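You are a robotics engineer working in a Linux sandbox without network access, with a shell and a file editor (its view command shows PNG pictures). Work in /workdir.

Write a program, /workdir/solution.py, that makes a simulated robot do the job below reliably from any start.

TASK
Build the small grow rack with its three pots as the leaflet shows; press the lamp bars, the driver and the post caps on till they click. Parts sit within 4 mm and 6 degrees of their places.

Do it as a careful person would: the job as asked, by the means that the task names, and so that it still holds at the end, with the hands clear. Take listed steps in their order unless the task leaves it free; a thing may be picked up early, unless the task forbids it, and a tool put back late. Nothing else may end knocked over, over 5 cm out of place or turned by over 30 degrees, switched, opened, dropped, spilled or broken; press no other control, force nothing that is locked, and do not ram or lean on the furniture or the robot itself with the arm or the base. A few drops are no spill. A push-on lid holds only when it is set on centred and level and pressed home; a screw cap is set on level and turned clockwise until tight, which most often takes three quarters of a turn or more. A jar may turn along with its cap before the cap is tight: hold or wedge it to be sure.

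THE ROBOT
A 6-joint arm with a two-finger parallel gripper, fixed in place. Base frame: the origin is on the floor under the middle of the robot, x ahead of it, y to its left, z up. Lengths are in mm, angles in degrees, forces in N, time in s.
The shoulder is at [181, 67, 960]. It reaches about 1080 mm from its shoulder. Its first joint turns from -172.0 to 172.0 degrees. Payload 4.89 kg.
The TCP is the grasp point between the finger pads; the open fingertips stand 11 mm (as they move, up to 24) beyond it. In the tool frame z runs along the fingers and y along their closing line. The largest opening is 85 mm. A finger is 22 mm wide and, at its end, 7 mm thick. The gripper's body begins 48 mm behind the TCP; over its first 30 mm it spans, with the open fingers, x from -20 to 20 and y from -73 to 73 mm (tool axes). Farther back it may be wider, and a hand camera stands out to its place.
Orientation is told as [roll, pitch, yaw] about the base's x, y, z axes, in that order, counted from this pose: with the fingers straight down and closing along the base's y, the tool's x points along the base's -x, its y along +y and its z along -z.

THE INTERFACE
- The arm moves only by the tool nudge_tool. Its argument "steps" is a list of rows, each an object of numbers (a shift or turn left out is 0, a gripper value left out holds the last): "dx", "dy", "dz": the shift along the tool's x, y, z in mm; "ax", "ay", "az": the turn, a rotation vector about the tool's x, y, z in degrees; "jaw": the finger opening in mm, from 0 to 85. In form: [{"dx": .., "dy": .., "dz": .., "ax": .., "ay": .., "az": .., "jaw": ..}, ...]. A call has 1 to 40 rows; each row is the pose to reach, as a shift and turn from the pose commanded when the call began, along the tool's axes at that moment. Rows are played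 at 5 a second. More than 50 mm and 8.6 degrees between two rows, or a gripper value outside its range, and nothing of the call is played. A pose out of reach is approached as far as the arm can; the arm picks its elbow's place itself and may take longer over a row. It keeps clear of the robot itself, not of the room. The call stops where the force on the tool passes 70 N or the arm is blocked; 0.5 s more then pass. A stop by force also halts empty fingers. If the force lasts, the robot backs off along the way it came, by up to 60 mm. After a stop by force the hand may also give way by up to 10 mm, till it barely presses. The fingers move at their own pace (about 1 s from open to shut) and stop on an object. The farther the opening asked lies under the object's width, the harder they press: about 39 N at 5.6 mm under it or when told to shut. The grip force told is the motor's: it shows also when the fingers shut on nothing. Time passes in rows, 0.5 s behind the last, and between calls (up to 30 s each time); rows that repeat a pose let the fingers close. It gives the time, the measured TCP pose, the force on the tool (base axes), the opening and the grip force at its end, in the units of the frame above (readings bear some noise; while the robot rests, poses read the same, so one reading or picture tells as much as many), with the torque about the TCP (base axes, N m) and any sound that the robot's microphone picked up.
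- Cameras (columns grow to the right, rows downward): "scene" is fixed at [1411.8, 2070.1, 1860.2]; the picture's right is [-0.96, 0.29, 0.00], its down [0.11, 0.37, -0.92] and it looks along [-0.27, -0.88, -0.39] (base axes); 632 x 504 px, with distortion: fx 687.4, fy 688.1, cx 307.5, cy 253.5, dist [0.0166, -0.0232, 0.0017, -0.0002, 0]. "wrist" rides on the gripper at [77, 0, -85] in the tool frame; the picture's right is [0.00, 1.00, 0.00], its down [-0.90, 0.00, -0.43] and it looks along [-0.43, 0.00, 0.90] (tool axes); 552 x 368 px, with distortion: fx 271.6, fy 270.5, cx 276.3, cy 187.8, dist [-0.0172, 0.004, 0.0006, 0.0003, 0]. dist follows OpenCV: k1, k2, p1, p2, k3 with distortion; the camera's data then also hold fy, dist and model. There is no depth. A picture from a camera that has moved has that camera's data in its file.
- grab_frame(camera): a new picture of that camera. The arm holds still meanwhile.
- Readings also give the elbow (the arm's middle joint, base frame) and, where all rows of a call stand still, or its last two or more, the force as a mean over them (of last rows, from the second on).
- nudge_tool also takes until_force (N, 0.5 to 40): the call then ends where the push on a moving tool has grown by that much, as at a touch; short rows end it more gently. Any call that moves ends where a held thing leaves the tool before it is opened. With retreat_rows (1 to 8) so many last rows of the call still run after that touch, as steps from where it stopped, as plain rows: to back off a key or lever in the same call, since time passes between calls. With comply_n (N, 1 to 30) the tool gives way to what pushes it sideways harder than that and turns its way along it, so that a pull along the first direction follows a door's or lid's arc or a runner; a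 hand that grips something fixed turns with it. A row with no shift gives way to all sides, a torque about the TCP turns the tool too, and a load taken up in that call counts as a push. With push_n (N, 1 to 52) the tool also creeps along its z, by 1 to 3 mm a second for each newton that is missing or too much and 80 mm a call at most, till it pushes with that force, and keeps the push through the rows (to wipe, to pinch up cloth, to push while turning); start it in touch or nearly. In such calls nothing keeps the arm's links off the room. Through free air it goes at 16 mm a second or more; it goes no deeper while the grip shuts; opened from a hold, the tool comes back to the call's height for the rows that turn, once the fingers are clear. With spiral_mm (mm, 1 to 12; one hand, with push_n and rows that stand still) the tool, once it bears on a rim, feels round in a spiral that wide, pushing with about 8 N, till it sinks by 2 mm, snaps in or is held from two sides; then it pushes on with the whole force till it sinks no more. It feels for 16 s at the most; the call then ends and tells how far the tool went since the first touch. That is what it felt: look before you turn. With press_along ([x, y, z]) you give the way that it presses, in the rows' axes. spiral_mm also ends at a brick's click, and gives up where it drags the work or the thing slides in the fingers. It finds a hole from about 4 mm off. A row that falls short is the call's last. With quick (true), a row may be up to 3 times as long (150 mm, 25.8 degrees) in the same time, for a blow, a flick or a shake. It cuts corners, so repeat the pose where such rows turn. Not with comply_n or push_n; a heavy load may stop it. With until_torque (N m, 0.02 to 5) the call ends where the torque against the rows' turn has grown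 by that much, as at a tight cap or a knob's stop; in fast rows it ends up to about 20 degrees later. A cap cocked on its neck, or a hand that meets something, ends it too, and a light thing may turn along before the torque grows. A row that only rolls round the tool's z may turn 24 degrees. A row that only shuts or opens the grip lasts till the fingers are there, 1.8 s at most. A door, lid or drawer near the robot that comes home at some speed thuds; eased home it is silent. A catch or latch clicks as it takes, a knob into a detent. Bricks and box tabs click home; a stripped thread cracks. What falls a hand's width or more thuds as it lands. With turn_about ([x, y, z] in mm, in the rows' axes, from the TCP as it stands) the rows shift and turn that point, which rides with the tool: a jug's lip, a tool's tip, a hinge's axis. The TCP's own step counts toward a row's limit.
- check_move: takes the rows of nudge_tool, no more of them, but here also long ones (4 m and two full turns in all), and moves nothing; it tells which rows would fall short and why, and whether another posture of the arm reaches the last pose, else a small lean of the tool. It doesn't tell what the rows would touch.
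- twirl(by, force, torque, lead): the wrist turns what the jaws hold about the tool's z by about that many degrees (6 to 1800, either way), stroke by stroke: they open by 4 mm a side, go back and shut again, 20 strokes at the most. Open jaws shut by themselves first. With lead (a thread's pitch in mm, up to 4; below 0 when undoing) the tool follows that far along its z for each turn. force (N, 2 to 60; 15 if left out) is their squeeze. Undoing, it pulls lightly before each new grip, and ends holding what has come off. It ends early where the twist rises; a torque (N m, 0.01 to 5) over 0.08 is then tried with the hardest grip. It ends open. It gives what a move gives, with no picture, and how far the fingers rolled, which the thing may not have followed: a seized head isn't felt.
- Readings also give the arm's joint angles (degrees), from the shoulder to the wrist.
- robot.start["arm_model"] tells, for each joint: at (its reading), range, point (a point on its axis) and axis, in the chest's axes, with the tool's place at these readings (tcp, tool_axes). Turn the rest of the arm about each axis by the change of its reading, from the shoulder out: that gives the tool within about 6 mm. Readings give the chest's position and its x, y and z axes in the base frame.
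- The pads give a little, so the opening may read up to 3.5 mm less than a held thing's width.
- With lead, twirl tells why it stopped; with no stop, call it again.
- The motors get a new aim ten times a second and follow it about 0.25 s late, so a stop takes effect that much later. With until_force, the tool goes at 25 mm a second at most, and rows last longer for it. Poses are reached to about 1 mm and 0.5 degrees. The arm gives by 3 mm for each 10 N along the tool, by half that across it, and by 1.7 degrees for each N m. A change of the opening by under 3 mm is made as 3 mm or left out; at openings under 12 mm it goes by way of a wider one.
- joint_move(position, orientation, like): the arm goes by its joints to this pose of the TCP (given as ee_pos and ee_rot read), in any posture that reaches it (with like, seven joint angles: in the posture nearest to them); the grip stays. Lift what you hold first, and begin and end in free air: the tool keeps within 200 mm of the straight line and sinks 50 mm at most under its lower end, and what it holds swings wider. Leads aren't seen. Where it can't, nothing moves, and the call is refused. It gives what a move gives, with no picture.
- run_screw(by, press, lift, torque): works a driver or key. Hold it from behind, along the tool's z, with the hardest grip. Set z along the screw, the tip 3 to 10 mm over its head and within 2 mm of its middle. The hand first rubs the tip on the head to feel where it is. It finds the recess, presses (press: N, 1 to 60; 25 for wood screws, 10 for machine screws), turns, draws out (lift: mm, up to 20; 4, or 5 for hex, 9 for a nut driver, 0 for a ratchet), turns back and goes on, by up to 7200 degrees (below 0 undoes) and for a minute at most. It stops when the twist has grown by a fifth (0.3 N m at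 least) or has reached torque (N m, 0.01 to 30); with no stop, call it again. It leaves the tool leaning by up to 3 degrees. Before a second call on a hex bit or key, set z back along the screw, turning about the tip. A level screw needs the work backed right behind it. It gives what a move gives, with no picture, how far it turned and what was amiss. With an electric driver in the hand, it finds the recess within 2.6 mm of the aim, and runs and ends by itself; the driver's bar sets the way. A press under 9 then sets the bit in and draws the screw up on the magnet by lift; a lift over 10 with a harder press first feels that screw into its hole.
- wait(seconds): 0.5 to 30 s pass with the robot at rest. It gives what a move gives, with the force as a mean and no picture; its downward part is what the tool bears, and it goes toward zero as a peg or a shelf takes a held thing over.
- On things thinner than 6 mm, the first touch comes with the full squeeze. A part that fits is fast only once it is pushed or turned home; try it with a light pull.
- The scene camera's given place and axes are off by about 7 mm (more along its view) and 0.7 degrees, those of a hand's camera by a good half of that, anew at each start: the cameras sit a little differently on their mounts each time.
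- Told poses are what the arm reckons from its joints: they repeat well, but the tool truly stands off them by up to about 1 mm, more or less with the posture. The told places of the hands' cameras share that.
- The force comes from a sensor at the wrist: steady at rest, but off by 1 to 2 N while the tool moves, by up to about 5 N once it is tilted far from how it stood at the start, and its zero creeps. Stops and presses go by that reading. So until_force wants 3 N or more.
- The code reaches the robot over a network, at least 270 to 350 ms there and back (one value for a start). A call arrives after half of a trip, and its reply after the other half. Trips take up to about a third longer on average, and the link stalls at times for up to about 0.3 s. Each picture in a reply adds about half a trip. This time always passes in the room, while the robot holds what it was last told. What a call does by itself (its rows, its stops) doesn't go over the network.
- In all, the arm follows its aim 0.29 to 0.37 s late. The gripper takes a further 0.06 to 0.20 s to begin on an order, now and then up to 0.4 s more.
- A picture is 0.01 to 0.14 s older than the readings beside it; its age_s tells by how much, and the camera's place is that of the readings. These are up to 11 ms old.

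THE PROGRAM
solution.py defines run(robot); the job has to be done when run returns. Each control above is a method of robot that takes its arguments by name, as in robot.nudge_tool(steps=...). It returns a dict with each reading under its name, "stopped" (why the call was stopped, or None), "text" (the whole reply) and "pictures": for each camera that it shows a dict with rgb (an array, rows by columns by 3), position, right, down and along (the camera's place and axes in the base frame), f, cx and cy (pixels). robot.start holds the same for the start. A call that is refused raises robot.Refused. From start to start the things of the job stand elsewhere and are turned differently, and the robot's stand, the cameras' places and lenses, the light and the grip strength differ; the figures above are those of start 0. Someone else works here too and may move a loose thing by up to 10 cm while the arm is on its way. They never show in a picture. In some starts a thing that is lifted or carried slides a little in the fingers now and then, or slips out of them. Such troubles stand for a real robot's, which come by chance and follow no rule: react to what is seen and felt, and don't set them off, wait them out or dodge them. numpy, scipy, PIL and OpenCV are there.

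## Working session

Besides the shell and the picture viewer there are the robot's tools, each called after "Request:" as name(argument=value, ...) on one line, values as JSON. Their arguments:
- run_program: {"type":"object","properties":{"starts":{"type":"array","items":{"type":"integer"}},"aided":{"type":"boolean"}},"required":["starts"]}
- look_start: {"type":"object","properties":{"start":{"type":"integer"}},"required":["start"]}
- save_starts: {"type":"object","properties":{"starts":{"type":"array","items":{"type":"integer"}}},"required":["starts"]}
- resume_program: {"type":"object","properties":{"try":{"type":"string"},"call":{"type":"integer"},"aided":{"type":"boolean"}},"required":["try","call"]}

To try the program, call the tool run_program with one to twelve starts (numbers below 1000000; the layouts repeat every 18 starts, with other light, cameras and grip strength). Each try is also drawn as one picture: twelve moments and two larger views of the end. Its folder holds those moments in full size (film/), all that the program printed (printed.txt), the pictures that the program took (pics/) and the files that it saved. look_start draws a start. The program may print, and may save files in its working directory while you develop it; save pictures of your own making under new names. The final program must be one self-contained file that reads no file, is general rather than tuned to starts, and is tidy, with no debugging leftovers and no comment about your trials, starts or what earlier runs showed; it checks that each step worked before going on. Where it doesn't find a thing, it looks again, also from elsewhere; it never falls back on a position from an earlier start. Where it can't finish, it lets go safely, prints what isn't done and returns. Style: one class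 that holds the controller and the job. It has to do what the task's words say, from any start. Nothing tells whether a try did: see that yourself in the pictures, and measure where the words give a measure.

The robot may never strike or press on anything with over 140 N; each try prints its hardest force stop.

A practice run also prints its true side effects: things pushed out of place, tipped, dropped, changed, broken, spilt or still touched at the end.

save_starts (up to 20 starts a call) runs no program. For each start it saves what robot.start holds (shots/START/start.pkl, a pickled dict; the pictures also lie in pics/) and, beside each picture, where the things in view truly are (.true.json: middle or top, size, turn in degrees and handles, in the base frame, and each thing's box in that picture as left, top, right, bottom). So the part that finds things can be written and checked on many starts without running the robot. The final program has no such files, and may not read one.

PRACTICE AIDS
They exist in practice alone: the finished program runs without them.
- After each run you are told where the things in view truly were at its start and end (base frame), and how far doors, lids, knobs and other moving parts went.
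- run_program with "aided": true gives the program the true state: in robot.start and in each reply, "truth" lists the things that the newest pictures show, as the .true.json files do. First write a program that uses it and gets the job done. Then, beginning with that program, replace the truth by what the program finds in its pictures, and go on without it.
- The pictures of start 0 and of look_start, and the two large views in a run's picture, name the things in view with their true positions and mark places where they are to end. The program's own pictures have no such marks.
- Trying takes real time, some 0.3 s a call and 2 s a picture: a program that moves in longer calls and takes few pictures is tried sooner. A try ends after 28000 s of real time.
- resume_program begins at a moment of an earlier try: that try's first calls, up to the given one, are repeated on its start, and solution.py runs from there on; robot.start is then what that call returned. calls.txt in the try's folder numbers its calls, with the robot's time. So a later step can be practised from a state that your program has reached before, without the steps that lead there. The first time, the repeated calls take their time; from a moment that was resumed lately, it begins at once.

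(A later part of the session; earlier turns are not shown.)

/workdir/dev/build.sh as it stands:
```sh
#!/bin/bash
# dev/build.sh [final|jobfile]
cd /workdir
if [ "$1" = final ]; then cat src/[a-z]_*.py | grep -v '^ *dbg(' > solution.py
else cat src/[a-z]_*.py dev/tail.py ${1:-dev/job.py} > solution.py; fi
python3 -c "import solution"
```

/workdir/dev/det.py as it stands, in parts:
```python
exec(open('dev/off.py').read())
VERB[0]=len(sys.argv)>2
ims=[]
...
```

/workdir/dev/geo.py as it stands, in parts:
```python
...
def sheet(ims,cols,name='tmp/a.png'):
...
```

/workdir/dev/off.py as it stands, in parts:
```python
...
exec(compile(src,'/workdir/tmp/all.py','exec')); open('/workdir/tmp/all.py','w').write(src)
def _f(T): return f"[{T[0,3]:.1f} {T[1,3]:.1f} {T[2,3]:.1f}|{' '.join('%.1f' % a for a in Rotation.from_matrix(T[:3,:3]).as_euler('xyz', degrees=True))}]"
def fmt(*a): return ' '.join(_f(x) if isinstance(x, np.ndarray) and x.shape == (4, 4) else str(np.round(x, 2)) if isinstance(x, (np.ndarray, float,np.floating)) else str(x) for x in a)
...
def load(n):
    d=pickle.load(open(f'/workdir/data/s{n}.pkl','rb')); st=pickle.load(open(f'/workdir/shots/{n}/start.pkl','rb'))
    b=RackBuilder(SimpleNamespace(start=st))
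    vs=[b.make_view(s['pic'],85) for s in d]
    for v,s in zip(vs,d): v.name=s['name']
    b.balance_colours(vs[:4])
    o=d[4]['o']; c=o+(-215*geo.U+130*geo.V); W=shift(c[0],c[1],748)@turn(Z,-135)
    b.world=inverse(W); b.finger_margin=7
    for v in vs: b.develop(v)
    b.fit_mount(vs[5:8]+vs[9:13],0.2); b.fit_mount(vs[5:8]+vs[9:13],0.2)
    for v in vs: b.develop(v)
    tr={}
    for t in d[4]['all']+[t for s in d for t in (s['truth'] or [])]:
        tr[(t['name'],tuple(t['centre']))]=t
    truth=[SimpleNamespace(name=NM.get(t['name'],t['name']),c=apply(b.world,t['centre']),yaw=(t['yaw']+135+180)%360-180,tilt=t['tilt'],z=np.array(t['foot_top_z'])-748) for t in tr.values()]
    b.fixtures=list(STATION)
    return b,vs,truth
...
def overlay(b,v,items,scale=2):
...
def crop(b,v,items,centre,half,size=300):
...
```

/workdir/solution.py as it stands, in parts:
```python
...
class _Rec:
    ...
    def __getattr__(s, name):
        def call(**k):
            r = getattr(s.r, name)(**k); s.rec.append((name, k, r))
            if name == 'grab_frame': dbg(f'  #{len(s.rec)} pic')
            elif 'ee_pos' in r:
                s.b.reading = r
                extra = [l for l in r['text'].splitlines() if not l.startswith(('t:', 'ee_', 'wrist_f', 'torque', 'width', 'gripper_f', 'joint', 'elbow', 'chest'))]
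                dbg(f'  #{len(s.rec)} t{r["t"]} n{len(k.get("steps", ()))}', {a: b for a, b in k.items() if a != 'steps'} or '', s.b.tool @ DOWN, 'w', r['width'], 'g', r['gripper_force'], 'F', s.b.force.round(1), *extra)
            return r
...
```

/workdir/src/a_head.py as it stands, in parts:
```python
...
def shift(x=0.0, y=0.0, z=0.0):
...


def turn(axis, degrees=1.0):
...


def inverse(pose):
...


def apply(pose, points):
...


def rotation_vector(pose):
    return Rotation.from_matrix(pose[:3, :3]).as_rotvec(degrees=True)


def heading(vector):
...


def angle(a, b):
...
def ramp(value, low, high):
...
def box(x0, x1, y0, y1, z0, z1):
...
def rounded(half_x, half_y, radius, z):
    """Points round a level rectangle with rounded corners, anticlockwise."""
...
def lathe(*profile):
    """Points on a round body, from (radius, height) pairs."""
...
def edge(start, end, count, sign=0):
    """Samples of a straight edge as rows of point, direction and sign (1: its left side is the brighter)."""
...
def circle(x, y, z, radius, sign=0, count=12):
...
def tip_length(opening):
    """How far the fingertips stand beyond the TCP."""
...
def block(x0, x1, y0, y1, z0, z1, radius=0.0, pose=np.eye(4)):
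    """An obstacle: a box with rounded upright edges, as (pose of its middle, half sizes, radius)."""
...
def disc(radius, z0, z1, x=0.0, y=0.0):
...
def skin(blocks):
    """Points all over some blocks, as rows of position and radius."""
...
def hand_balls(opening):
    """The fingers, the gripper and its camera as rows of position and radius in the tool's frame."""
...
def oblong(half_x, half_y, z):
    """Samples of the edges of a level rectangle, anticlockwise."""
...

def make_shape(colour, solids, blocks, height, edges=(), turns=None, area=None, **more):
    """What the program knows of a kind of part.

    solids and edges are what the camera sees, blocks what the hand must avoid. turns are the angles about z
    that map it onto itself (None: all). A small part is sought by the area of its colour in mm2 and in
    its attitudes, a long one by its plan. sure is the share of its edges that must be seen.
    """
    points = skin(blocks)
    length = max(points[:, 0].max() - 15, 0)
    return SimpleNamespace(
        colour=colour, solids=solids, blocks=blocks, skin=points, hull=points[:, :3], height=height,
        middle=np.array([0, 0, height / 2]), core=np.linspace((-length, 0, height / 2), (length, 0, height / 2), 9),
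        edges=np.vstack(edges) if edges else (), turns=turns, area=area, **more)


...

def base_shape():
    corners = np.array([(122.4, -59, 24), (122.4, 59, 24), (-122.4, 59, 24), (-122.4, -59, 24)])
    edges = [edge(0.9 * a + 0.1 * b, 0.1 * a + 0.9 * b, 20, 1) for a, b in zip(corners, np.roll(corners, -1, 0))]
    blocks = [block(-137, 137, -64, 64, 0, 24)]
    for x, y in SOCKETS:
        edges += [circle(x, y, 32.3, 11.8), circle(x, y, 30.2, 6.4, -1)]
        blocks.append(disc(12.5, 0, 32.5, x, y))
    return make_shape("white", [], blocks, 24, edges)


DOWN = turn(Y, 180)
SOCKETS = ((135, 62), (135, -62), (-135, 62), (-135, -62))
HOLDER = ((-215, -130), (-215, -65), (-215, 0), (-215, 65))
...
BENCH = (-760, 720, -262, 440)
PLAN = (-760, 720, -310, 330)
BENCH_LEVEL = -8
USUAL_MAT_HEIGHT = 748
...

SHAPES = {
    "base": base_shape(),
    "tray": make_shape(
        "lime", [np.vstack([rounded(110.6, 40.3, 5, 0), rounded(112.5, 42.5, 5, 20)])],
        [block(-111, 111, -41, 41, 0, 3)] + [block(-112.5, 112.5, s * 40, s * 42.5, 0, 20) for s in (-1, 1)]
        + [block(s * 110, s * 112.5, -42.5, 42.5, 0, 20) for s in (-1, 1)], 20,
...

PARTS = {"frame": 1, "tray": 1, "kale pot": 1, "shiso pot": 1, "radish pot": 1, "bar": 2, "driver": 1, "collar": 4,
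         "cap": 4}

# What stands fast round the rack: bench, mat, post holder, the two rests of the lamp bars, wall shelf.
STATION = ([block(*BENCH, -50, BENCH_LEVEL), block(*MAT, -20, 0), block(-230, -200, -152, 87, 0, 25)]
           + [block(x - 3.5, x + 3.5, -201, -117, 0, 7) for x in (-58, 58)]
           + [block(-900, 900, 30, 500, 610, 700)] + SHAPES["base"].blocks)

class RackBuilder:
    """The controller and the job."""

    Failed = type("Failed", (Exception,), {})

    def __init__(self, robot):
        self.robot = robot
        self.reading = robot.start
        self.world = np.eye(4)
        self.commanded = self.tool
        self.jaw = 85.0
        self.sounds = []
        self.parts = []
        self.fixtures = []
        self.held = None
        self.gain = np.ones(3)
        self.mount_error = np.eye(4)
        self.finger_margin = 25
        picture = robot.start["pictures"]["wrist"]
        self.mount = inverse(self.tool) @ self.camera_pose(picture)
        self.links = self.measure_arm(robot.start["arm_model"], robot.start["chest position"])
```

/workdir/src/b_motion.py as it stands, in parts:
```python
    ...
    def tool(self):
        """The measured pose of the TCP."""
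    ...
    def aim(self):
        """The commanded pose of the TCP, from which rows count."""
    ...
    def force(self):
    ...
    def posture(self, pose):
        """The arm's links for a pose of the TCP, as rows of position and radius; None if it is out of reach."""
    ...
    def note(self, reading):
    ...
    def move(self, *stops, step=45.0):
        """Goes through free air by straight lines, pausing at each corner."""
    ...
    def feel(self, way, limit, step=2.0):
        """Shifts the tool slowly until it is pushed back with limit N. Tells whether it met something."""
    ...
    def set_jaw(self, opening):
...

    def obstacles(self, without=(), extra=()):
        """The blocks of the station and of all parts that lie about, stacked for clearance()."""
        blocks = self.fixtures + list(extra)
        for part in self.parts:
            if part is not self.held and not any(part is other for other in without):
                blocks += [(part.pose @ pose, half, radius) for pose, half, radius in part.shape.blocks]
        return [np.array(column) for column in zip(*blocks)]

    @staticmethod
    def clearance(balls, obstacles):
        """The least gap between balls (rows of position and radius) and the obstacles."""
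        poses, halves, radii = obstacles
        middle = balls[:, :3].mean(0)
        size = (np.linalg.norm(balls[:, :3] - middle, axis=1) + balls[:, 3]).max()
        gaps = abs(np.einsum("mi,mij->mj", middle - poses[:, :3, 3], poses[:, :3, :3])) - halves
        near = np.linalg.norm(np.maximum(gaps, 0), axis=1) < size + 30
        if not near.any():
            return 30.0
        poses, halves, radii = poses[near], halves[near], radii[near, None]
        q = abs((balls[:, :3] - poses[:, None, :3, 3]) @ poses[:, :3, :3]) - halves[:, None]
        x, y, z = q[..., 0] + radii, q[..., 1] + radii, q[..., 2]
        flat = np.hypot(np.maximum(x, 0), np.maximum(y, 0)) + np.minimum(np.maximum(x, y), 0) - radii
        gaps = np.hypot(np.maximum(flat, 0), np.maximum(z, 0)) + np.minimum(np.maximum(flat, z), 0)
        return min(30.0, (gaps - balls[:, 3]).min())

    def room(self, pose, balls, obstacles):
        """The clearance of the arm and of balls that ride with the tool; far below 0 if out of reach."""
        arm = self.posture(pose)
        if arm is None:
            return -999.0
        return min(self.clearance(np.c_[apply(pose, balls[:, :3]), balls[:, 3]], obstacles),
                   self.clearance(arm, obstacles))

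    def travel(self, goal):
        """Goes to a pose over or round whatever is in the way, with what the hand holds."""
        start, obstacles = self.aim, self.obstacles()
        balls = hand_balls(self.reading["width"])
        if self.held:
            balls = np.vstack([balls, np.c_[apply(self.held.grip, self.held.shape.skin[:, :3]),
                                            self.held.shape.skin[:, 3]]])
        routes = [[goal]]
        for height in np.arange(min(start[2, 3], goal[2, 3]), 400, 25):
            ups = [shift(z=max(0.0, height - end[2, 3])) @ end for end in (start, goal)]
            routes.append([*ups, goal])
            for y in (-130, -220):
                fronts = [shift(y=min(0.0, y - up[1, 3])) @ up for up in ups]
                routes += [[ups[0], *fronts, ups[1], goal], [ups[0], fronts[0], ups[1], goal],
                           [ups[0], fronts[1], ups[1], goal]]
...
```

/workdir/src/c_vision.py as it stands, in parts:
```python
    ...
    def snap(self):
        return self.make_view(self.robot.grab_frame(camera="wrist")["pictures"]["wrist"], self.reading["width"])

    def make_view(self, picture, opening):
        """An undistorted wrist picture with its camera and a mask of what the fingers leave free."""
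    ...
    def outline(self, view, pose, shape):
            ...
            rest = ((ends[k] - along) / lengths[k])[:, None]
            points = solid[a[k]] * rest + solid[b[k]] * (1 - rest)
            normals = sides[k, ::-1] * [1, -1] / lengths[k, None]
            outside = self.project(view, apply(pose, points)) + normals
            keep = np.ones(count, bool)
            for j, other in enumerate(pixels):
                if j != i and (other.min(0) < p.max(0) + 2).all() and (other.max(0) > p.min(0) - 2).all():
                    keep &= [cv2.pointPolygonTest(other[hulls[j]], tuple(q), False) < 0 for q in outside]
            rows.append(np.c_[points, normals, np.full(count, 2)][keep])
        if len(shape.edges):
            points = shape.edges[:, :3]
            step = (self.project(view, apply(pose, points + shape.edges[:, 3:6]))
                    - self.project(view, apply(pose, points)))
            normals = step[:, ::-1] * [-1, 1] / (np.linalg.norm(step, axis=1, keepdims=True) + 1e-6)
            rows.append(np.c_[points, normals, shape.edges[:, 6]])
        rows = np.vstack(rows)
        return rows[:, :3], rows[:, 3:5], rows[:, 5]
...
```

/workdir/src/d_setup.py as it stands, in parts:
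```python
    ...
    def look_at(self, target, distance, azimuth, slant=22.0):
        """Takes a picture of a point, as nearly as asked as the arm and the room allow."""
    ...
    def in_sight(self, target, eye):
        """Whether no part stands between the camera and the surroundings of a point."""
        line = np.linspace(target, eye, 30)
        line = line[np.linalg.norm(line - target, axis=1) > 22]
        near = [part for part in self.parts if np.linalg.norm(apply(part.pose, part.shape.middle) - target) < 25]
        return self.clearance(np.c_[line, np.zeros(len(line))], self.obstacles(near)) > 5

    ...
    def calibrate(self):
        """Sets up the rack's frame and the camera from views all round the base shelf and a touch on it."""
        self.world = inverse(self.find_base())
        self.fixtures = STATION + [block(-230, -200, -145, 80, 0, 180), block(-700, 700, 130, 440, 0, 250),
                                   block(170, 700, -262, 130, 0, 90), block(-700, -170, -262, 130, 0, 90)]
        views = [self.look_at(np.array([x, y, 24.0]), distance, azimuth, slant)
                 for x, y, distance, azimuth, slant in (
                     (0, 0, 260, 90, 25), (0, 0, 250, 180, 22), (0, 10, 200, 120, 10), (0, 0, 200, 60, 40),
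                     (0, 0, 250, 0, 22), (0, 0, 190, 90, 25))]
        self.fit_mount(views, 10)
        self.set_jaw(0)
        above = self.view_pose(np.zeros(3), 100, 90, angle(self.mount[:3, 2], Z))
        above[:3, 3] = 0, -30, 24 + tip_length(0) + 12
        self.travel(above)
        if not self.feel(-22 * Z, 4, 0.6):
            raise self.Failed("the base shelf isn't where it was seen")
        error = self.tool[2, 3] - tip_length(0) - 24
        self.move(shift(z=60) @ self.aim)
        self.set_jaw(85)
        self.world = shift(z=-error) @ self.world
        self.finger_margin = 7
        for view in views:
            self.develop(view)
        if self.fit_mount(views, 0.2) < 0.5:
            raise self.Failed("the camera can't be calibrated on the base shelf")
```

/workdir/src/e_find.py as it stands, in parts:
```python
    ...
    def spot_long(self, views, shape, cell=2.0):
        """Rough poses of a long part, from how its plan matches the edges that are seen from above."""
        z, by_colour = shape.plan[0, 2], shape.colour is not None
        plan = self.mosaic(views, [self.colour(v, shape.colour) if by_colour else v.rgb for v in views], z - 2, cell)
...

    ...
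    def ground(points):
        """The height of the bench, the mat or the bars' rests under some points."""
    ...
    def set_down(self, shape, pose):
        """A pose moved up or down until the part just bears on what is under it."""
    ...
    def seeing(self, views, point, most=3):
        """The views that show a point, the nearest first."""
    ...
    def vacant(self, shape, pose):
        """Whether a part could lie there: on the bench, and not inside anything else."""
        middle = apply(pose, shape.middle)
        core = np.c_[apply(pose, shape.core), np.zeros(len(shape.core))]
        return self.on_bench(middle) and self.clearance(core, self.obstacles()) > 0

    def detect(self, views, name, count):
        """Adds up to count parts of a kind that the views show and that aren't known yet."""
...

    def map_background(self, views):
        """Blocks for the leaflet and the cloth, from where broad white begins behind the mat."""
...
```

View /workdir/tmp/a.png

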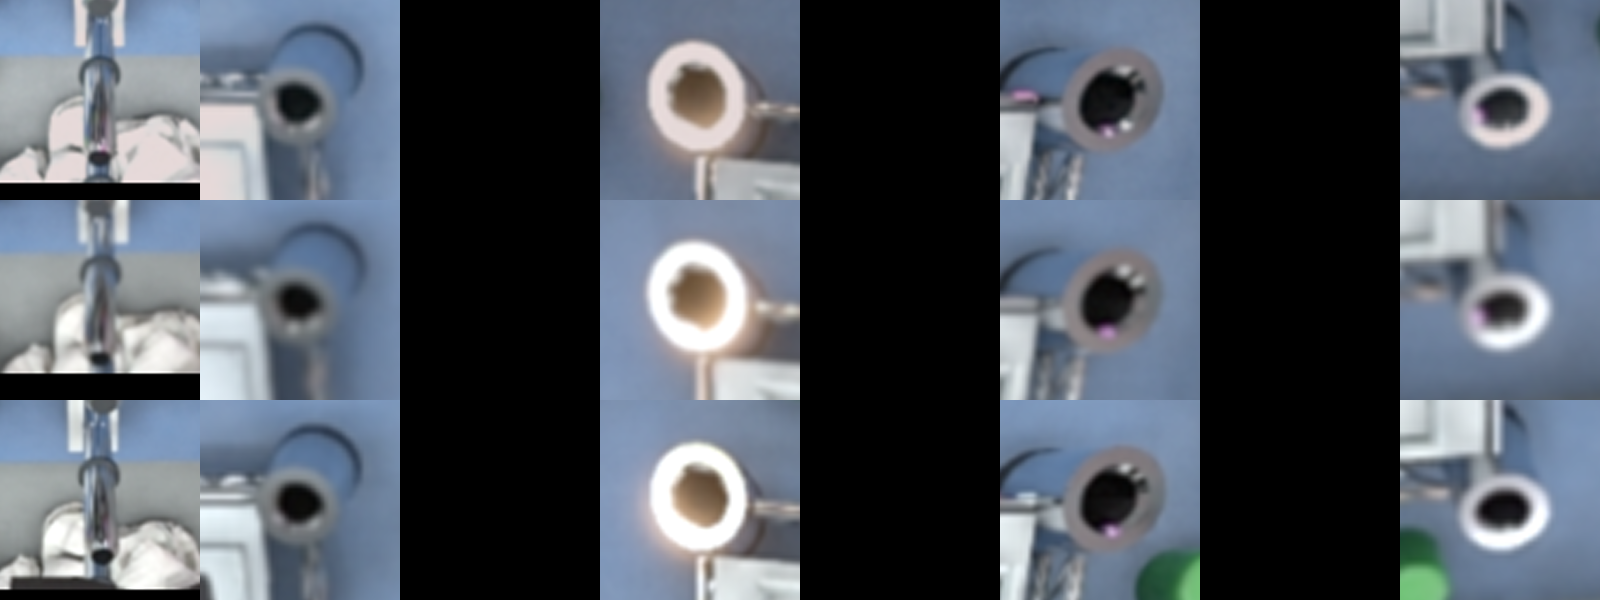

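```bash
cd /workdir && python3 - <<'E'
s=open('/workdir/src/a_head.py').read()
a=s.index('def make_shape'); b=s.index('def base_shape')
s=s[:a]+'''def grips(width, low, tilts=(0, -8, 8, -16, 16, -24, 24), place=np.eye(4), cost=0.0):
    """Ways to take a part across y, at some tilts about y, with the pads down to the height low."""
    return [SimpleNamespace(width=width, cost=cost + abs(tilt) / 15,
                            pose=place @ shift(z=low + 11 * abs(np.sin(np.radians(tilt)))) @ turn(Y, tilt) @ DOWN
                            @ shift(z=-tip_length(width))) for tilt in tilts]


def attitudes(tilts, span=1, step=1):
    """For each angle that a part may be tipped over by, its orientations as it faces any way."""
    return [[turn(Z, yaw) @ turn(X, tilt) for yaw in range(0, span, step)] for tilt in tilts]


def make_shape(colour, solids, blocks, height, edges=(), turns=2, area=None, sure=0.5, **more):
    """What the program knows of a kind of part.

    solids and edges are what the camera sees, blocks what the hand must avoid. It looks the same in so many
    turns about z. A small part is sought by the area of its colour in mm2 and in its attitudes, a long one
    by its plan. sure is the share of its edges that must be seen.
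    """
    points = skin(blocks)
    length = max(points[:, 0].max() - 15, 0)
    return SimpleNamespace(
        colour=colour, solids=solids, blocks=blocks, skin=points, hull=points[:, :3], height=height,
        middle=np.array([0, 0, height / 2]), core=np.linspace((-length, 0, height / 2), (length, 0, height / 2), 9),
        edges=np.vstack(edges) if edges else (), turns=[turn(Z, 360 * k / turns) for k in range(turns)],
        area=area, sure=sure, **more)


def tray_shape():
    walls = [block(-112.5, 112.5, s * 40, s * 42.5, 0, 20) for s in (-1, 1)]
    walls += [block(s * 110, s * 112.5, -42.5, 42.5, 0, 20) for s in (-1, 1)]
    return make_shape("lime", [np.vstack([rounded(110.6, 40.3, 5, 0), rounded(112.5, 42.5, 5, 20)])],
                      walls + [block(-111, 111, -41, 41, 0, 3)], 20, plan=oblong(113, 43, 14), sure=0.45,
                      grips=grips(2.5, 7, place=shift(y=-41)) + grips(2.5, 7, place=shift(y=41)))


def pot_shape(colour):
    return make_shape(colour, [np.vstack([rounded(21, 21, 4, 0), rounded(26, 26, 4, 42)])],
                      [block(-22, 22, -22, 22, 0, 20, 4), block(-26, 26, -26, 26, 20, 66, 4)], 42, turns=4,
                      area=(150, 9000), attitudes=attitudes([0], 90, 10), sure=0.2, grips=grips(52, 25))


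def post_shape():
    return make_shape(None, [lathe((6, 0), (6, 175)), lathe((9, 134), (9, 137))], [disc(6, 0, 175), disc(9, 134, 137)],
                      175, [circle(0, 0, 175, 5.5)], turns=24, sure=0.3, grips=grips(12, 143))


def collar_shape():
    return make_shape("black", [lathe((13.5, 0), (13.5, 3.5)), lathe((11.5, 3.5), (9.2, 20.7))],
                      [disc(13.5, 0, 3.5), disc(10.8, 3.5, 21)], 21, turns=24, area=(250, 1500),
                      attitudes=attitudes([0, 180]) + attitudes([101.7], 360, 30), grips=grips(22, 5.5))


def frame_shape():
    solids, edges = [], []
    blocks = [block(-96, 96, -18.5, 18.5, 16, 19)]
    for s in (-1, 1):
        solids.append(box(30.8, 33.3, -18.3, 18.3, 19, 25) * [s, 1, 1])
        edges.append(edge((s * 114, -18, 19), (s * 114, 18, 19), 6))
        blocks += [block(s * 96, s * 114, -60, 60, 16, 25), block(s * 15, s * 33, -18.5, 18.5, 19, 25),
                   block(-135, 135, s * 60.3, s * 63.7, 2, 18), block(s * 133.3, s * 136.7, -62, 62, 2, 18)]
        for k in (-1, 1):
            solids += [wall * [s, k, 1] for wall in (
                box(15.2, 33.3, 15.8, 18.3, 19, 25), box(110.7, 113.2, 22.7, 49.3, 19, 25),
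                box(97.2, 113.2, 46.8, 49.3, 19, 25), box(97.2, 113.2, 22.7, 25.2, 19, 25))]
            edges += [edge((s * 36, k * 18.5, 19), (s * 92, k * 18.5, 19), 12),
                      edge((s * 96, k * 22, 19), (s * 96, k * 56, 19), 6),
                      edge((s * 98, k * 60, 19), (s * 112, k * 60, 19), 3),
                      circle(s * 135, k * 62, 19, 13.8), circle(s * 135, k * 62, 19, 10.1)]
            blocks.append(disc(15, 0, 19, s * 135, k * 62))
    rails = [edge((-115, y, 19), (115, y, 19), 12) for y in (-62, 62)]
    return make_shape("black", solids, blocks, 25, edges, plan=np.vstack(edges + rails), sure=0.4,
                      grips=grips(37, 5))


def bar_shape():
    return make_shape("white", [np.vstack([rounded(110, 9.9, 1.5, 0), rounded(110, 9.9, 1.5, 16)])],
                      [block(-110, 110, -10, 10, 0, 16)], 16, plan=oblong(110, 10.5, 16), grips=grips(20, 7.5))


def driver_shape():
    body = np.vstack([rounded(29.7, 15, 2, 0), rounded(29.7, 15, 2, 27), rounded(28.7, 14, 2, 28)])
    return make_shape("yellow", [body], [block(-30, 30, -15, 15, 0, 28)], 28, area=(700, 6000),
                      attitudes=attitudes([0], 180, 10), grips=grips(30, 9))


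def cap_shape():
    return make_shape("green", [lathe((9.8, 0), (9.8, 15.8), (8.3, 17.3))], [disc(10, 0, 17)], 17, turns=24,
                      area=(120, 1100), attitudes=attitudes([0]) + attitudes([90], 180, 20), grips=grips(19.6, 4))


'''+s[b:]
a=s.index('SHAPES = {'); b=s.index('PARTS = {')
s=s[:a]+'''SHAPES = {"base": base_shape(), "tray": tray_shape(), "kale pot": pot_shape("orange"),
          "shiso pot": pot_shape("purple"), "radish pot": pot_shape("blue"), "post": post_shape(),
          "collar": collar_shape(), "frame": frame_shape(), "bar": bar_shape(), "driver": driver_shape(),
          "cap": cap_shape()}
'''+s[b:]
s=s.replace('"cap": 4}','"cap": 4, "post": 4}')
open('/workdir/src/a_head.py','w').write(s)

s=open('/workdir/src/c_vision.py').read()
s=s.replace('np.full(count, 2)]','np.full(count, 2 if shape.colour else 0)]')
open('/workdir/src/c_vision.py','w').write(s)

s=open('/workdir/src/b_motion.py').read()
s=s.replace('''    def clearance(balls, obstacles):
        """The least gap between balls (rows of position and radius) and the obstacles."""''','''    def gaps(balls, obstacles):
        """How far each ball (a row of position and radius) is from the obstacles, up to 30 mm."""''')
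s=s.replace('''            return 30.0
        poses''','''            return np.full(len(balls), 30.0)
        poses''')
s=s.replace('''        return min(30.0, (gaps - balls[:, 3]).min())
''','''        return np.minimum(30.0, gaps.min(0) - balls[:, 3])

    def clearance(self, balls, obstacles):
        return self.gaps(balls, obstacles).min()
''')
s=s.replace("np.c_[apply(pose, balls[:, :3]), balls[:, 3]]","carry(pose, balls)")
s=s.replace('''np.vstack([balls, np.c_[apply(self.held.grip, self.held.shape.skin[:, :3]),
                                            self.held.shape.skin[:, 3]]])''','np.vstack([balls, carry(self.held.grip, self.held.shape.skin)])')
open('/workdir/src/b_motion.py','w').write(s)
s=open('/workdir/src/a_head.py').read()
s=s.replace('''def rotation_vector(''','''def carry(pose, balls):
    """Moves rows of position and radius."""
    return np.c_[apply(pose, balls[:, :3]), balls[:, 3]]


def rotation_vector(''')
open('/workdir/src/a_head.py','w').write(s)

s=open('/workdir/src/e_find.py').read()
s=s.replace("shape.colour is not None","not len(shape.edges)")
a=s.index('    def detect(self'); b=s.index('    def map_background')
s=s[:a]+'''    def candidates(self, views, shape, most, near=None):
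        """Poses in which the views show a kind of part, the best first; only those near a point if one is given."""
        if shape.colour is None:
            rough = [shift(x, y) for x, y in HOLDER]
        else:
            rough = (self.spot_small if shape.area else self.spot_long)(views, shape)
        fits = []
        for pose in rough:
            middle = apply(pose, shape.middle)
            known = any(np.linalg.norm(other[:3, 3] - pose[:3, 3]) < 2 for other, _ in fits)
            if (len(fits) < most and not known and self.vacant(shape, pose)
                    and (near is None or np.linalg.norm(middle - near) < 25)):
                fits.append(self.fit(self.seeing(views, middle), shape, pose, (6, 6, 3, 2, 2, 6), (7, 4, 3, 3)))
        dbg('candidates', *[x for f in sorted(fits, key=lambda item: -item[1])[:most // 8 + 2] for x in f])
        return [pose for pose, met in sorted(fits, key=lambda item: -item[1]) if met > shape.sure]

    def detect(self, views, name):
        """Adds the parts of a kind that the views show and that aren't known yet."""
        shape = SHAPES[name]
        for pose in self.candidates(views, shape, 8 * self.lacking(name)) if self.lacking(name) else ():
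            if self.lacking(name) and self.vacant(shape, pose):
                self.parts.append(SimpleNamespace(name=name, shape=shape, pose=pose, grip=None, built_in=False))

    def lacking(self, name):
        return PARTS[name] - sum(part.name == name for part in self.parts)

    def forget(self, *parts):
        self.parts = [part for part in self.parts if not any(part is other for other in parts)]

    def survey(self):
        """Looks over the whole bench, and again from other sides while a part is missing."""
        self.fixtures = STATION + self.background + [
            block(*BENCH[:2], BENCH[2], 130, 0, 90), block(-230, -200, -145, 80, 0, 185)]
        views = [self.look_at(np.array([x, -90.0, 0]), 360, 90, 18) for x in (-420, -210, 0, 210, 420)]
        self.background = self.map_background(views)
        self.forget(*(part for part in self.parts if not part.built_in))
        for round_ in (*FURTHER_LOOKS, ()):
            guarded, self.fixtures = self.fixtures, STATION + self.background
            for name in PARTS:
                self.detect(views, name)
            if not round_ or not any(self.lacking(name) for name in PARTS):
                return
            self.fixtures = guarded
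            views = views + [self.look_at(np.array([x, y, 0.0]), 320, azimuth, 25) for x, y, azimuth in round_]

'''+s[b:]
s=s.replace('''        core = np.c_[apply(pose, shape.core), np.zeros(len(shape.core))]''','''        core = np.pad(apply(pose, shape.core), ((0, 0), (0, 1)))''')
open('/workdir/src/e_find.py','w').write(s)
s=open('/workdir/src/a_head.py').read()
s=s.replace('''
# What stands fast''','''
# Where to look (x, y, heading of the look) for parts that the first survey has missed.
FURTHER_LOOKS = (((330, -80, 170), (130, 110, 160), (-130, 110, 160), (-330, -80, 10)),
                 ((-170, 90, 20), (0, -200, 0), (170, 90, 20), (520, -60, 20), (-520, -60, 160)))

# What stands fast''')
s=s.replace('''        self.fixtures = []
''','''        self.fixtures = []
        self.background = [block(*BENCH[:2], 130, 440, 0, 250)]
''')
open('/workdir/src/a_head.py','w').write(s)
s=open('/workdir/src/d_setup.py').read()
s=s.replace('''STATION + [block(-230, -200, -145, 80, 0, 180), block(-700, 700, 130, 440, 0, 250),
                                   block(170, 700, -262, 130, 0, 90), block(-700, -170, -262, 130, 0, 90)]''','''STATION + self.background + [
            block(-230, -200, -145, 80, 0, 185), block(170, 700, -262, 130, 0, 90), block(-700, -170, -262, 130, 0, 90)]''')
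open('/workdir/src/d_setup.py','w').write(s)
E
cat > src/f_handle.py <<'E'
    # ---------------------------------------------------------------- measuring a part

    def look_round(self, point, size, azimuths):
        return [self.look_at(point, 150 + 0.4 * size, azimuth, 30) for azimuth in azimuths]

    def inspect(self, part):
        """Finds a loose part anew in close pictures, which it gives back."""
        shape, middle = part.shape, apply(part.pose, part.shape.middle)
        if part.name == "post":
            views = self.look_round(apply(part.pose, 160 * Z), 0, (30, 150))
            part.pose, met = self.fit(views, shape, part.pose, (1, 1, 0.3, 1, 1, 0.01), (5, 3, 3))
            return views
        views = self.look_round(middle, np.ptp(shape.hull[:, 0]), (35, 145))
        self.forget(part)
        poses = self.candidates(views, shape, 6, middle)
        if not poses:
            raise self.Failed(f"the {part.name} isn't where it was seen")
        self.parts.append(part)
        part.pose = poses[0]
        self.refine(part, views)
        return views

    def refine(self, part, views):
        """Fits a loose part's pose; one that stands on level ground is taken to stand level."""
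        shape = part.shape
        pose, met = self.fit(views, shape, part.pose, (3, 3, 3, 8, 8, 4), (6, 4, 3, 3))
        points = apply(pose, shape.hull)
        if angle(pose[:3, 2], Z) < 5 and np.ptp(self.ground(points[shape.hull[:, 2] < 1])) == 0:
            level = self.set_down(shape, shift(*pose[:3, 3]) @ turn(Z, heading(pose[:3, 0])))
            pose, met = self.fit(views, shape, level, (2, 2, 0.3, 0.05, 0.05, 2), (4, 3, 3))
        part.pose = pose

    def review_grip(self):
        """Measures how the held part sits in the fingers."""
        part, view = self.held, self.snap()
        pose, met = self.fit([view], part.shape, view.tool @ part.grip, (1.5, 0.5, 1.5, 1, 2, 1), (8, 5, 3, 3), view.tool)
        grip = inverse(view.tool) @ pose
        dbg('GRIP', part.name, grip[:3, 3] - part.grip[:3, 3], rotation_vector(grip @ inverse(part.grip)), met)

    # ---------------------------------------------------------------- choosing a grip

    def strain(self, pose, width, obstacles, lift):
        """The cost of taking or leaving something with the tool at a pose, and the opening to do it with."""
        best = np.inf, None
        ends = [pose @ shift(z=-HOVER), shift(z=lift) @ pose]
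        if any(self.posture(end) is None for end in (pose, *ends)):
            return best
        for gap in (8, 5, 3):
            opening = min(width + 2 * gap, 85)
            balls = np.vstack([hand_balls(width), hand_balls(opening), carry(shift(z=-20), hand_balls(opening))])
            gaps = self.gaps(np.vstack([carry(pose, balls), self.posture(pose)]), obstacles)
            if gaps.min() > 0.5:
                cost = (angle(pose[:3, 2], -Z) / 15 + (8 - gap) / 4 + 2 * ramp(gaps.min(), 3, 0)
                        + np.sum(ramp(gaps, 8, 0) ** 2) / 10 + abs(heading(pose[:3, 0]) % 360 - 270) / 200)
                best = min(best, (cost, opening))
        return best

    def best_turn(self, shape, pose, grip, obstacles, lift):
        """Of a part's like-looking turns at a pose, the one that suits a grip best: cost, opening and pose."""
        return min(((*self.strain(pose @ like @ grip.pose, grip.width, obstacles, lift), pose @ like)
                    for like in shape.turns), key=lambda option: option[0])

    def plan(self, part, goal, lift):
        """The best grip that takes a part from where it is to a goal, or None."""
        obstacles, best = self.obstacles([part]), None
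        for grip in sorted(part.shape.grips, key=lambda grip: grip.cost):
            if best and best.cost < grip.cost:
                break
            cost, opening, start = self.best_turn(part.shape, part.pose, grip, obstacles, 40)
            if cost < np.inf:
                more, release, end = self.best_turn(part.shape, goal, grip, obstacles, lift)
                if grip.cost + cost + more < (best.cost if best else np.inf):
                    best = SimpleNamespace(cost=grip.cost + cost + more, grip=grip, start=start, opening=opening,
                                           end=end, release=release)
        return best

    # ---------------------------------------------------------------- taking and leaving

    def pick(self, part, plan, views):
        """Takes a part and lifts it."""
        self.set_jaw(plan.opening)
        self.travel(plan.start @ plan.grip.pose @ shift(z=-HOVER))
        view = self.snap()
        pose, met = self.fit([view], part.shape, plan.start, (2, 2, 0.3, 0.1, 0.1, 1), (6, 3, 3))
        dbg('HOVER', part.name, plan.start, pose, met)
        target = plan.start @ plan.grip.pose
        self.move(target @ shift(z=-38), step=20)
        if self.feel(target[:3, 3] - self.aim[:3, 3], 6, 4):
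            self.move(self.aim @ shift(z=-HOVER), step=20)
            raise self.Failed(f"the fingers met something on their way to the {part.name}")
        self.set_jaw(0)
        if abs(self.reading["width"] - plan.grip.width + 1) > 4:
            raise self.Failed(f"the fingers missed the {part.name}")
        grip = inverse(self.tool) @ plan.start
        nominal = inverse(plan.grip.pose)
        part.grip = shift(grip[0, 3] - nominal[0, 3], 0, grip[2, 3] - nominal[2, 3]) @ nominal
        self.held = part
        self.move(shift(z=40) @ self.aim, step=8)
        self.review_grip()

    def height_over(self, goal):
        return (self.tool @ self.held.grip)[2, 3] - goal[2, 3]

    def insert(self, goal, entry, click=False):
        """Lowers the held part into its place; entry is the height over it at which it may meet a rim."""
        part = self.held
        self.travel(shift(z=entry + 25) @ goal @ inverse(part.grip))
        self.review_grip()
        self.move(shift(z=entry + 5) @ goal @ inverse(part.grip), step=10)
        self.snap()
        self.feel(-(entry + 12) * Z, 6, 1.5)
        dbg('DOWN', part.name, inverse(goal) @ self.tool @ part.grip)
        if self.height_over(goal) > (entry - 1 if click else 3):
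            self.note(self.robot.nudge_tool(steps=[{}] * 2, push_n=12, spiral_mm=4,
                                            press_along=list(map(float, -self.aim[2, :3]))))
            self.commanded = inverse(self.world) @ self.tool
            dbg('SPIRAL', part.name, inverse(goal) @ self.tool @ part.grip)
            self.feel(-(self.height_over(goal) + 4) * Z, 6, 1.5)
            dbg('DOWN', part.name, inverse(goal) @ self.tool @ part.grip)
        if click:
            self.feel(-20 * Z, 35, 1)
            dbg('PRESS', part.name, inverse(goal) @ self.tool @ part.grip)

    def let_go(self, opening):
        part, self.held = self.held, None
        part.pose = self.tool @ part.grip
        self.set_jaw(opening)
        self.move(self.aim @ shift(z=-HOVER), step=15)

E
cat > src/g_job.py <<'E'
    # ---------------------------------------------------------------- the job

    def loose(self, name):
        return [part for part in self.parts if part.name == name and not part.built_in]

    def build_in(self, name, goal, entry, click=False):
        part = min(self.loose(name), key=lambda part: np.linalg.norm(part.pose[:2, 3] - goal[:2, 3]))
        dbg('=====', name, part.pose, goal)
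        self.set_jaw(85)
        views = self.inspect(part)
        plan = self.plan(part, goal, entry + 25)
        dbg('PLAN', plan.cost, plan.grip.pose, plan.start, plan.end, plan.opening, plan.release)
        self.pick(part, plan, views)
        self.insert(plan.end, entry, click)
        self.let_go(plan.release)
        part.built_in = True
        self.set_jaw(85)
        top = apply(part.pose, part.shape.height * Z)
        views = self.look_round(top, np.ptp(part.shape.hull[:, 0]), (35, 145))
        pose, met = self.fit(views, part.shape, part.pose, (2, 2, 2, 2, 2, 2), (6, 4, 3, 3))
        dbg('CHECK', name, part.pose, pose, met)
        part.pose = pose
        return part

    def build(self):
        self.calibrate()
        self.survey()
        for part in self.parts: dbg('part', part.name, part.pose)
        tray = self.build_in("tray", shift(z=24), 6)
        for name, x in (("kale pot", -74), ("shiso pot", 0), ("radish pot", 74)):
            self.build_in(name, shift(x, 0, 26), 20)
        posts = [self.build_in("post", shift(x, y, 4), 29) for x, y in SOCKETS]
        for post in posts:
            self.build_in("collar", post.pose @ shift(z=137), 38)
        frame = self.build_in("frame", shift(z=4 + 140.5), 35)
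        level = frame.pose if frame.pose[0, 0] > 0 else frame.pose @ turn(Z, 180)
        for y in (36, -36):
            self.build_in("bar", level @ shift(0, y, 19), 6, True)
        self.build_in("driver", level @ shift(z=19), 6, True)
        for post in posts:
            self.build_in("cap", post.pose @ shift(z=175 - 14), 14, True)
E
sed -i 's/^BENCH_LEVEL = -8/BENCH_LEVEL = -8\nHOVER = 60/' src/a_head.py
cat > dev/tail.py <<'E'


# ================= development only
import pickle as _pk, traceback as _tb, time as _time
_LOG = []; _FITS = []
def _f(T): return f"[{T[0,3]:.1f} {T[1,3]:.1f} {T[2,3]:.1f}|{' '.join('%.1f' % a for a in Rotation.from_matrix(T[:3,:3]).as_euler('xyz', degrees=True))}]"
def dbg(*a): _LOG.append(' '.join(_f(x) if isinstance(x, np.ndarray) and x.shape == (4, 4) else str(np.round(x, 2)) if isinstance(x, (np.ndarray, float, np.floating)) else str(x) for x in a))
class _Rec:
    def __init__(s, robot): s.r = robot; s.start = robot.start; s.Refused = robot.Refused; s.n = 0; s.b = None; s.views = {}
    def __getattr__(s, name):
        def call(**k):
            r = getattr(s.r, name)(**k); s.n += 1
            if name == 'grab_frame': dbg(f'  #{s.n} pic')
            elif 'ee_pos' in r:
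                s.b.reading = r
                extra = [l.replace("the commanded pose now lies on the row's line, as far along as the tool got", '').replace('the force on the tool changed by as much as was asked', 'FORCE') for l in r['text'].splitlines() if not l.startswith(('t:', 'ee_', 'wrist_f', 'torque', 'width', 'gripper_f', 'joint', 'elbow', 'chest', 'mean'))]
                dbg(f'  #{s.n} t{r["t"]} n{len(k.get("steps", ()))}', {a: b for a, b in k.items() if a not in ('steps', 'press_along')} or '', s.b.tool @ DOWN, 'w', r['width'], 'g', r['gripper_force'], 'F', s.b.force.round(1), *extra, *[x for x in r if x not in s.start and x != 'mean force'])
            return r
        return call
def run(robot):
    rec = _Rec(robot); b = rec.b = RackBuilder(rec); t0 = _time.process_time()
    snap, fit = b.snap, b.fit
    def snap2():
        v = snap(); v.n = rec.n; rec.views[v.n] = (v.opening, b.world.copy(), b.mount_error.copy(), b.gain.copy(), [(p.name, p.pose.copy(), p.built_in) for p in b.parts], b.held and (b.held.name, b.held.grip.copy())); return v
    def fit2(views, shape, pose, *a, **k):
        r = fit(views, shape, pose, *a, **k)
        _FITS.append((rec.n, [v.n for v in views], [n for n in SHAPES if SHAPES[n] is shape][0], pose.copy(), r[0].copy(), r[1], a, k)); return r
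    b.snap, b.fit = snap2, fit2
    try:
        job(b, rec)
    except Exception:
        dbg(_tb.format_exc()); print(_tb.format_exc()[-300:])
    finally:
        dbg('cpu', _time.process_time() - t0); dbg('WORLD', repr(b.world.tolist()))
        open('log.txt', 'w').write('\n'.join(_LOG))
        _pk.dump(dict(views=rec.views, fits=_FITS, mount=b.mount, links=b.links, world=b.world, background=b.background), open('rec.pkl', 'wb'))
E
cat > dev/job.py <<'E'
def job(b, rec):
    b.build()
E
cat >> dev/off.py <<'E'
import json
def run_dir(k):
    return sorted(glob.glob(f'/workdir/runs/{k}*' if '_' in str(k) or str(k).isdigit() else k))[-1]
def reopen(k):
    """-> builder, view(n), rec of a dev run"""
    d=run_dir(k); R=pickle.load(open(d+'/rec.pkl','rb')); st=pickle.load(open('/workdir/shots/0/start.pkl','rb'))
    b=RackBuilder(SimpleNamespace(start=st)); b.mount=R['mount']; b.links=R['links']; b.world=R['world']; b.finger_margin=7
    b.background=R['background']; b.fixtures=STATION+b.background; cache={}
    def view(n,state=False):
        op,W,b.mount_error,b.gain,parts,held=R['views'][n]; b.world=W
        if state: b.parts=[SimpleNamespace(name=a,shape=SHAPES[a],pose=p,built_in=c,grip=None) for a,p,c in parts]
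        if n not in cache:
            p=json.load(open(f'{d}/pics/{n:03d}_wrist.json')); p['rgb']=cv2.imread(f'{d}/pics/{n:03d}_wrist.png')[:,:,::-1].copy()
            cache[n]=b.make_view(p,op); cache[n].n=n; cache[n].held=held
        return cache[n]
    return b,view,R
E
cat > dev/fits.py <<'E'
# dev/fits.py RUN "n1,n2,.." [size cols]: the last fit that used each picture, as a crop ("n!" = whole picture)
exec(open('dev/off.py').read())
b,view,R=reopen(sys.argv[1]); size=int(sys.argv[3]) if len(sys.argv)>3 else 260; ims=[]
for w in sys.argv[2].split(','):
    n=int(w.strip('!')); v=view(n); fs=[f for f in R['fits'] if n in f[1]]
    it=[(SHAPES[fs[-1][2]],fs[-1][4])] if fs else [(SHAPES[v.held[0]],v.tool@v.held[1])] if v.held else []
    if '!' in w or not it: im=overlay(b,v,it,1)
    else:
        sh,P=it[0]; im=crop(b,v,it,apply(P,sh.middle if sh.height<100 else 150*Z),max(np.ptp(sh.hull[:,0])*.6,min(sh.height,60))+8,size)
    cv2.putText(im,f"{n} {fs[-1][5]:.2f}" if fs else str(n),(3,14),0,.5,(0,255,255),1); ims.append(im)
geo.sheet(ims,int(sys.argv[4]) if len(sys.argv)>4 else 5)
E
dev/build.sh
```

```text
(no output)
```

Request:
run_program(starts=[3])

```text
start 3: the program ran to its end; ended at 47 s after 23 calls; force stops 0; side effects: none; picture: runs/010_start3/film.png
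truly, at the start (base frame, mm): drip tray middle [363.0, -557.0, 756.0], turned -36.0 degrees; kale pot middle [528.0, -507.0, 780.0], turned 86.0 degrees; shiso pot middle [309.0, -366.0, 780.0], turned 159.0 degrees; radish pot middle [452.0, -385.0, 780.0], turned -137.0 degrees; chrome post middle [746.0, 11.0, 835.0], turned -135.0 degrees; tapered collar middle [412.0, -253.0, 758.0], turned -135.0 degrees; chrome post middle [792.0, -35.0, 835.0], turned -135.0 degrees; tapered collar middle [445.0, -223.0, 758.0], turned 59.0 degrees; chrome post middle [838.0, -81.0, 835.0], turned -135.0 degrees; tapered collar middle [496.0, -338.0, 758.0], turned -135.0 degrees; chrome post middle [884.0, -127.0, 835.0], turned -135.0 degrees; tapered collar middle [385.0, -347.0, 758.0], turned 24.0 degrees; lamp frame middle [940.0, 119.0, 760.0], turned 13.0 degrees; lamp bar middle [594.0, -141.0, 763.0], turned -135.0 degrees; lamp bar middle [555.0, -103.0, 763.0], turned -135.0 degrees; clip-on driver middle [573.0, -421.0, 762.0], turned 30.0 degrees
truly, at the end (base frame, mm): drip tray middle [363.0, -557.0, 756.0], turned -36.0 degrees; kale pot middle [528.0, -507.0, 780.0], turned 86.0 degrees; shiso pot middle [309.0, -366.0, 780.0], turned 159.0 degrees; radish pot middle [452.0, -385.0, 780.0], turned -137.0 degrees; chrome post middle [746.0, 11.0, 835.0], turned -135.0 degrees; tapered collar middle [412.0, -253.0, 758.0], turned -135.0 degrees; chrome post middle [792.0, -35.0, 835.0], turned -135.0 degrees; tapered collar middle [445.0, -223.0, 758.0], turned 59.0 degrees; chrome post middle [838.0, -81.0, 835.0], turned -135.0 degrees; tapered collar middle [496.0, -338.0, 758.0], turned -135.0 degrees; chrome post middle [884.0, -127.0, 835.0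], turned -135.0 degrees; tapered collar middle [385.0, -347.0, 758.0], turned 24.0 degrees; lamp frame middle [940.0, 119.0, 760.0], turned 13.0 degrees; lamp bar middle [594.0, -141.0, 763.0], turned -135.0 degrees; lamp bar middle [555.0, -103.0, 763.0], turned -135.0 degrees; clip-on driver middle [573.0, -421.0, 762.0], turned 30.0 degrees
rvey
    views = [self.look_at(np.array([x, -90.0, 0]), 360, 90, 18) for x in (-420, -210, 0, 210, 420)]
             ~~~~~~~~~~~~^^^^^^^^^^^^^^^^^^^^^^^^^^^^^^^^^^^^^^
  File "solution.py", line 709, in look_at
    raise self.Failed("no place to look from")
<run_path>.Failed: no place to look from
```

```bash
cd /workdir && python3 - <<'E'
s=open('/workdir/src/b_motion.py').read()
s=s.replace('''    def obstacles(self, without=(), extra=()):
        """The blocks of the station and of all parts that lie about, stacked for clearance()."""
        blocks = self.fixtures + list(extra)''','''    def obstacles(self, without=(), extra=None):
        """The blocks of the station, of the parts and (unless extra is given) of uncharted space, stacked."""
        blocks = STATION + self.background + (self.uncharted if extra is None else extra)''')
open('/workdir/src/b_motion.py','w').write(s)
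s=open('/workdir/src/a_head.py').read()
s=s.replace("        self.fixtures = []\n","        self.uncharted = UNCHARTED\n")
s=s.replace('''

class RackBuilder''','''# Where parts may stand as long as they haven't been seen.
UNCHARTED = [block(*BENCH[:2], BENCH[2], -80, 0, 75), block(170, 720, -80, 130, 0, 75), block(-760, -170, -80, 130, 0, 75),
             block(-230, -200, -145, 80, 0, 185)]


class RackBuilder''')
open('/workdir/src/a_head.py','w').write(s)
s=open('/workdir/src/d_setup.py').read()
a=s.index("        self.fixtures = STATION"); b=s.index("        views = [self.look_at(np.array([x, y, 24.0])")
s=s[:a]+s[b:]
s=s.replace("self.obstacles(near))","self.obstacles(near, []))")
s=s.replace("above[:3, 3] = 0, -30,","above[:3, 3] = 0, 0,")
open('/workdir/src/d_setup.py','w').write(s)
s=open('/workdir/src/e_find.py').read()
s=s.replace("self.clearance(core, self.obstacles())","self.clearance(core, self.obstacles(extra=[]))")
a=s.index("        self.fixtures = STATION"); b=s.index("    def map_background")
s=s[:a]+'''        self.uncharted = UNCHARTED
        views = [self.look_at(np.array([x, -90.0, 0]), 360, 90, 18) for x in (-420, -210, 0, 210, 420)]
        self.background = self.map_background(views)
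        self.forget(*(part for part in self.parts if not part.built_in))
        for looks in ((), *FURTHER_LOOKS):
            if any(self.lacking(name) for name in PARTS):
                views += [self.look_at(np.array([x, y, 0.0]), 320, azimuth, 25) for x, y, azimuth in looks]
                for name in PARTS:
                    self.detect(views, name)
        self.uncharted = []

'''+s[b:]
open('/workdir/src/e_find.py','w').write(s)
E
sed -i 's/b.fixtures=STATION+b.background; //; s/    b.fixtures=list(STATION)/    b.uncharted=[]/; s/b.background=R\[.background.\];/& b.uncharted=[];/' dev/off.py; dev/build.sh
```

```text
(no output)
```

Request:
run_program(starts=[3])

```text
start 3: the program ran to its end; ended at 93 s after 47 calls; force stops 0; side effects: none; picture: runs/011_start3/film.png
truly, at the start (base frame, mm): drip tray middle [363.0, -557.0, 756.0], turned -36.0 degrees; kale pot middle [528.0, -507.0, 780.0], turned 86.0 degrees; shiso pot middle [309.0, -366.0, 780.0], turned 159.0 degrees; radish pot middle [452.0, -385.0, 780.0], turned -137.0 degrees; chrome post middle [746.0, 11.0, 835.0], turned -135.0 degrees; tapered collar middle [412.0, -253.0, 758.0], turned -135.0 degrees; chrome post middle [792.0, -35.0, 835.0], turned -135.0 degrees; tapered collar middle [445.0, -223.0, 758.0], turned 59.0 degrees; chrome post middle [838.0, -81.0, 835.0], turned -135.0 degrees; tapered collar middle [496.0, -338.0, 758.0], turned -135.0 degrees; chrome post middle [884.0, -127.0, 835.0], turned -135.0 degrees; tapered collar middle [385.0, -347.0, 758.0], turned 24.0 degrees; lamp frame middle [940.0, 119.0, 760.0], turned 13.0 degrees; lamp bar middle [594.0, -141.0, 763.0], turned -135.0 degrees; lamp bar middle [555.0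, -103.0, 763.0], turned -135.0 degrees; clip-on driver middle [573.0, -421.0, 762.0], turned 30.0 degrees
truly, at the end (base frame, mm): drip tray middle [346.0, -574.0, 755.0], turned -39.0 degrees; kale pot middle [528.0, -507.0, 780.0], turned 86.0 degrees; shiso pot middle [309.0, -366.0, 780.0], turned 159.0 degrees; radish pot middle [452.0, -385.0, 780.0], turned -137.0 degrees; chrome post middle [746.0, 11.0, 835.0], turned -135.0 degrees; tapered collar middle [412.0, -253.0, 758.0], turned -135.0 degrees; chrome post middle [792.0, -35.0, 835.0], turned -135.0 degrees; tapered collar middle [445.0, -223.0, 758.0], turned 59.0 degrees; chrome post middle [838.0, -81.0, 835.0], turned -135.0 degrees; tapered collar middle [496.0, -338.0, 758.0], turned -135.0 degrees; chrome post middle [884.0, -127.0, 835.0], turned -135.0 degrees; tapered collar middle [385.0, -347.0, 758.0], turned 24.0 degrees; lamp frame middle [940.0, 119.0, 760.0], turned 13.0 degrees; lamp bar middle [594.0, -141.0, 763.0], turned -135.0 degrees; lamp bar middle [555.0, -103.0, 763.0], turned -135.0 degrees; clip-on driver middle [573.0, -421.0, 762.0], turned 30.0 degrees
ld else 45)
    ~~~~~~~~~^^^^^^^^^^^^^^^^^^^^^^^^^^^^^^^^^^^^^^
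  File "solution.py", line 421, in move
    raise self.Failed(f"the arm stopped: {self.reading['stopped']}")
<run_path>.Failed: the arm stopped: stopped in row 4: the held thing left the tool; the commanded pose is now the measured one
```

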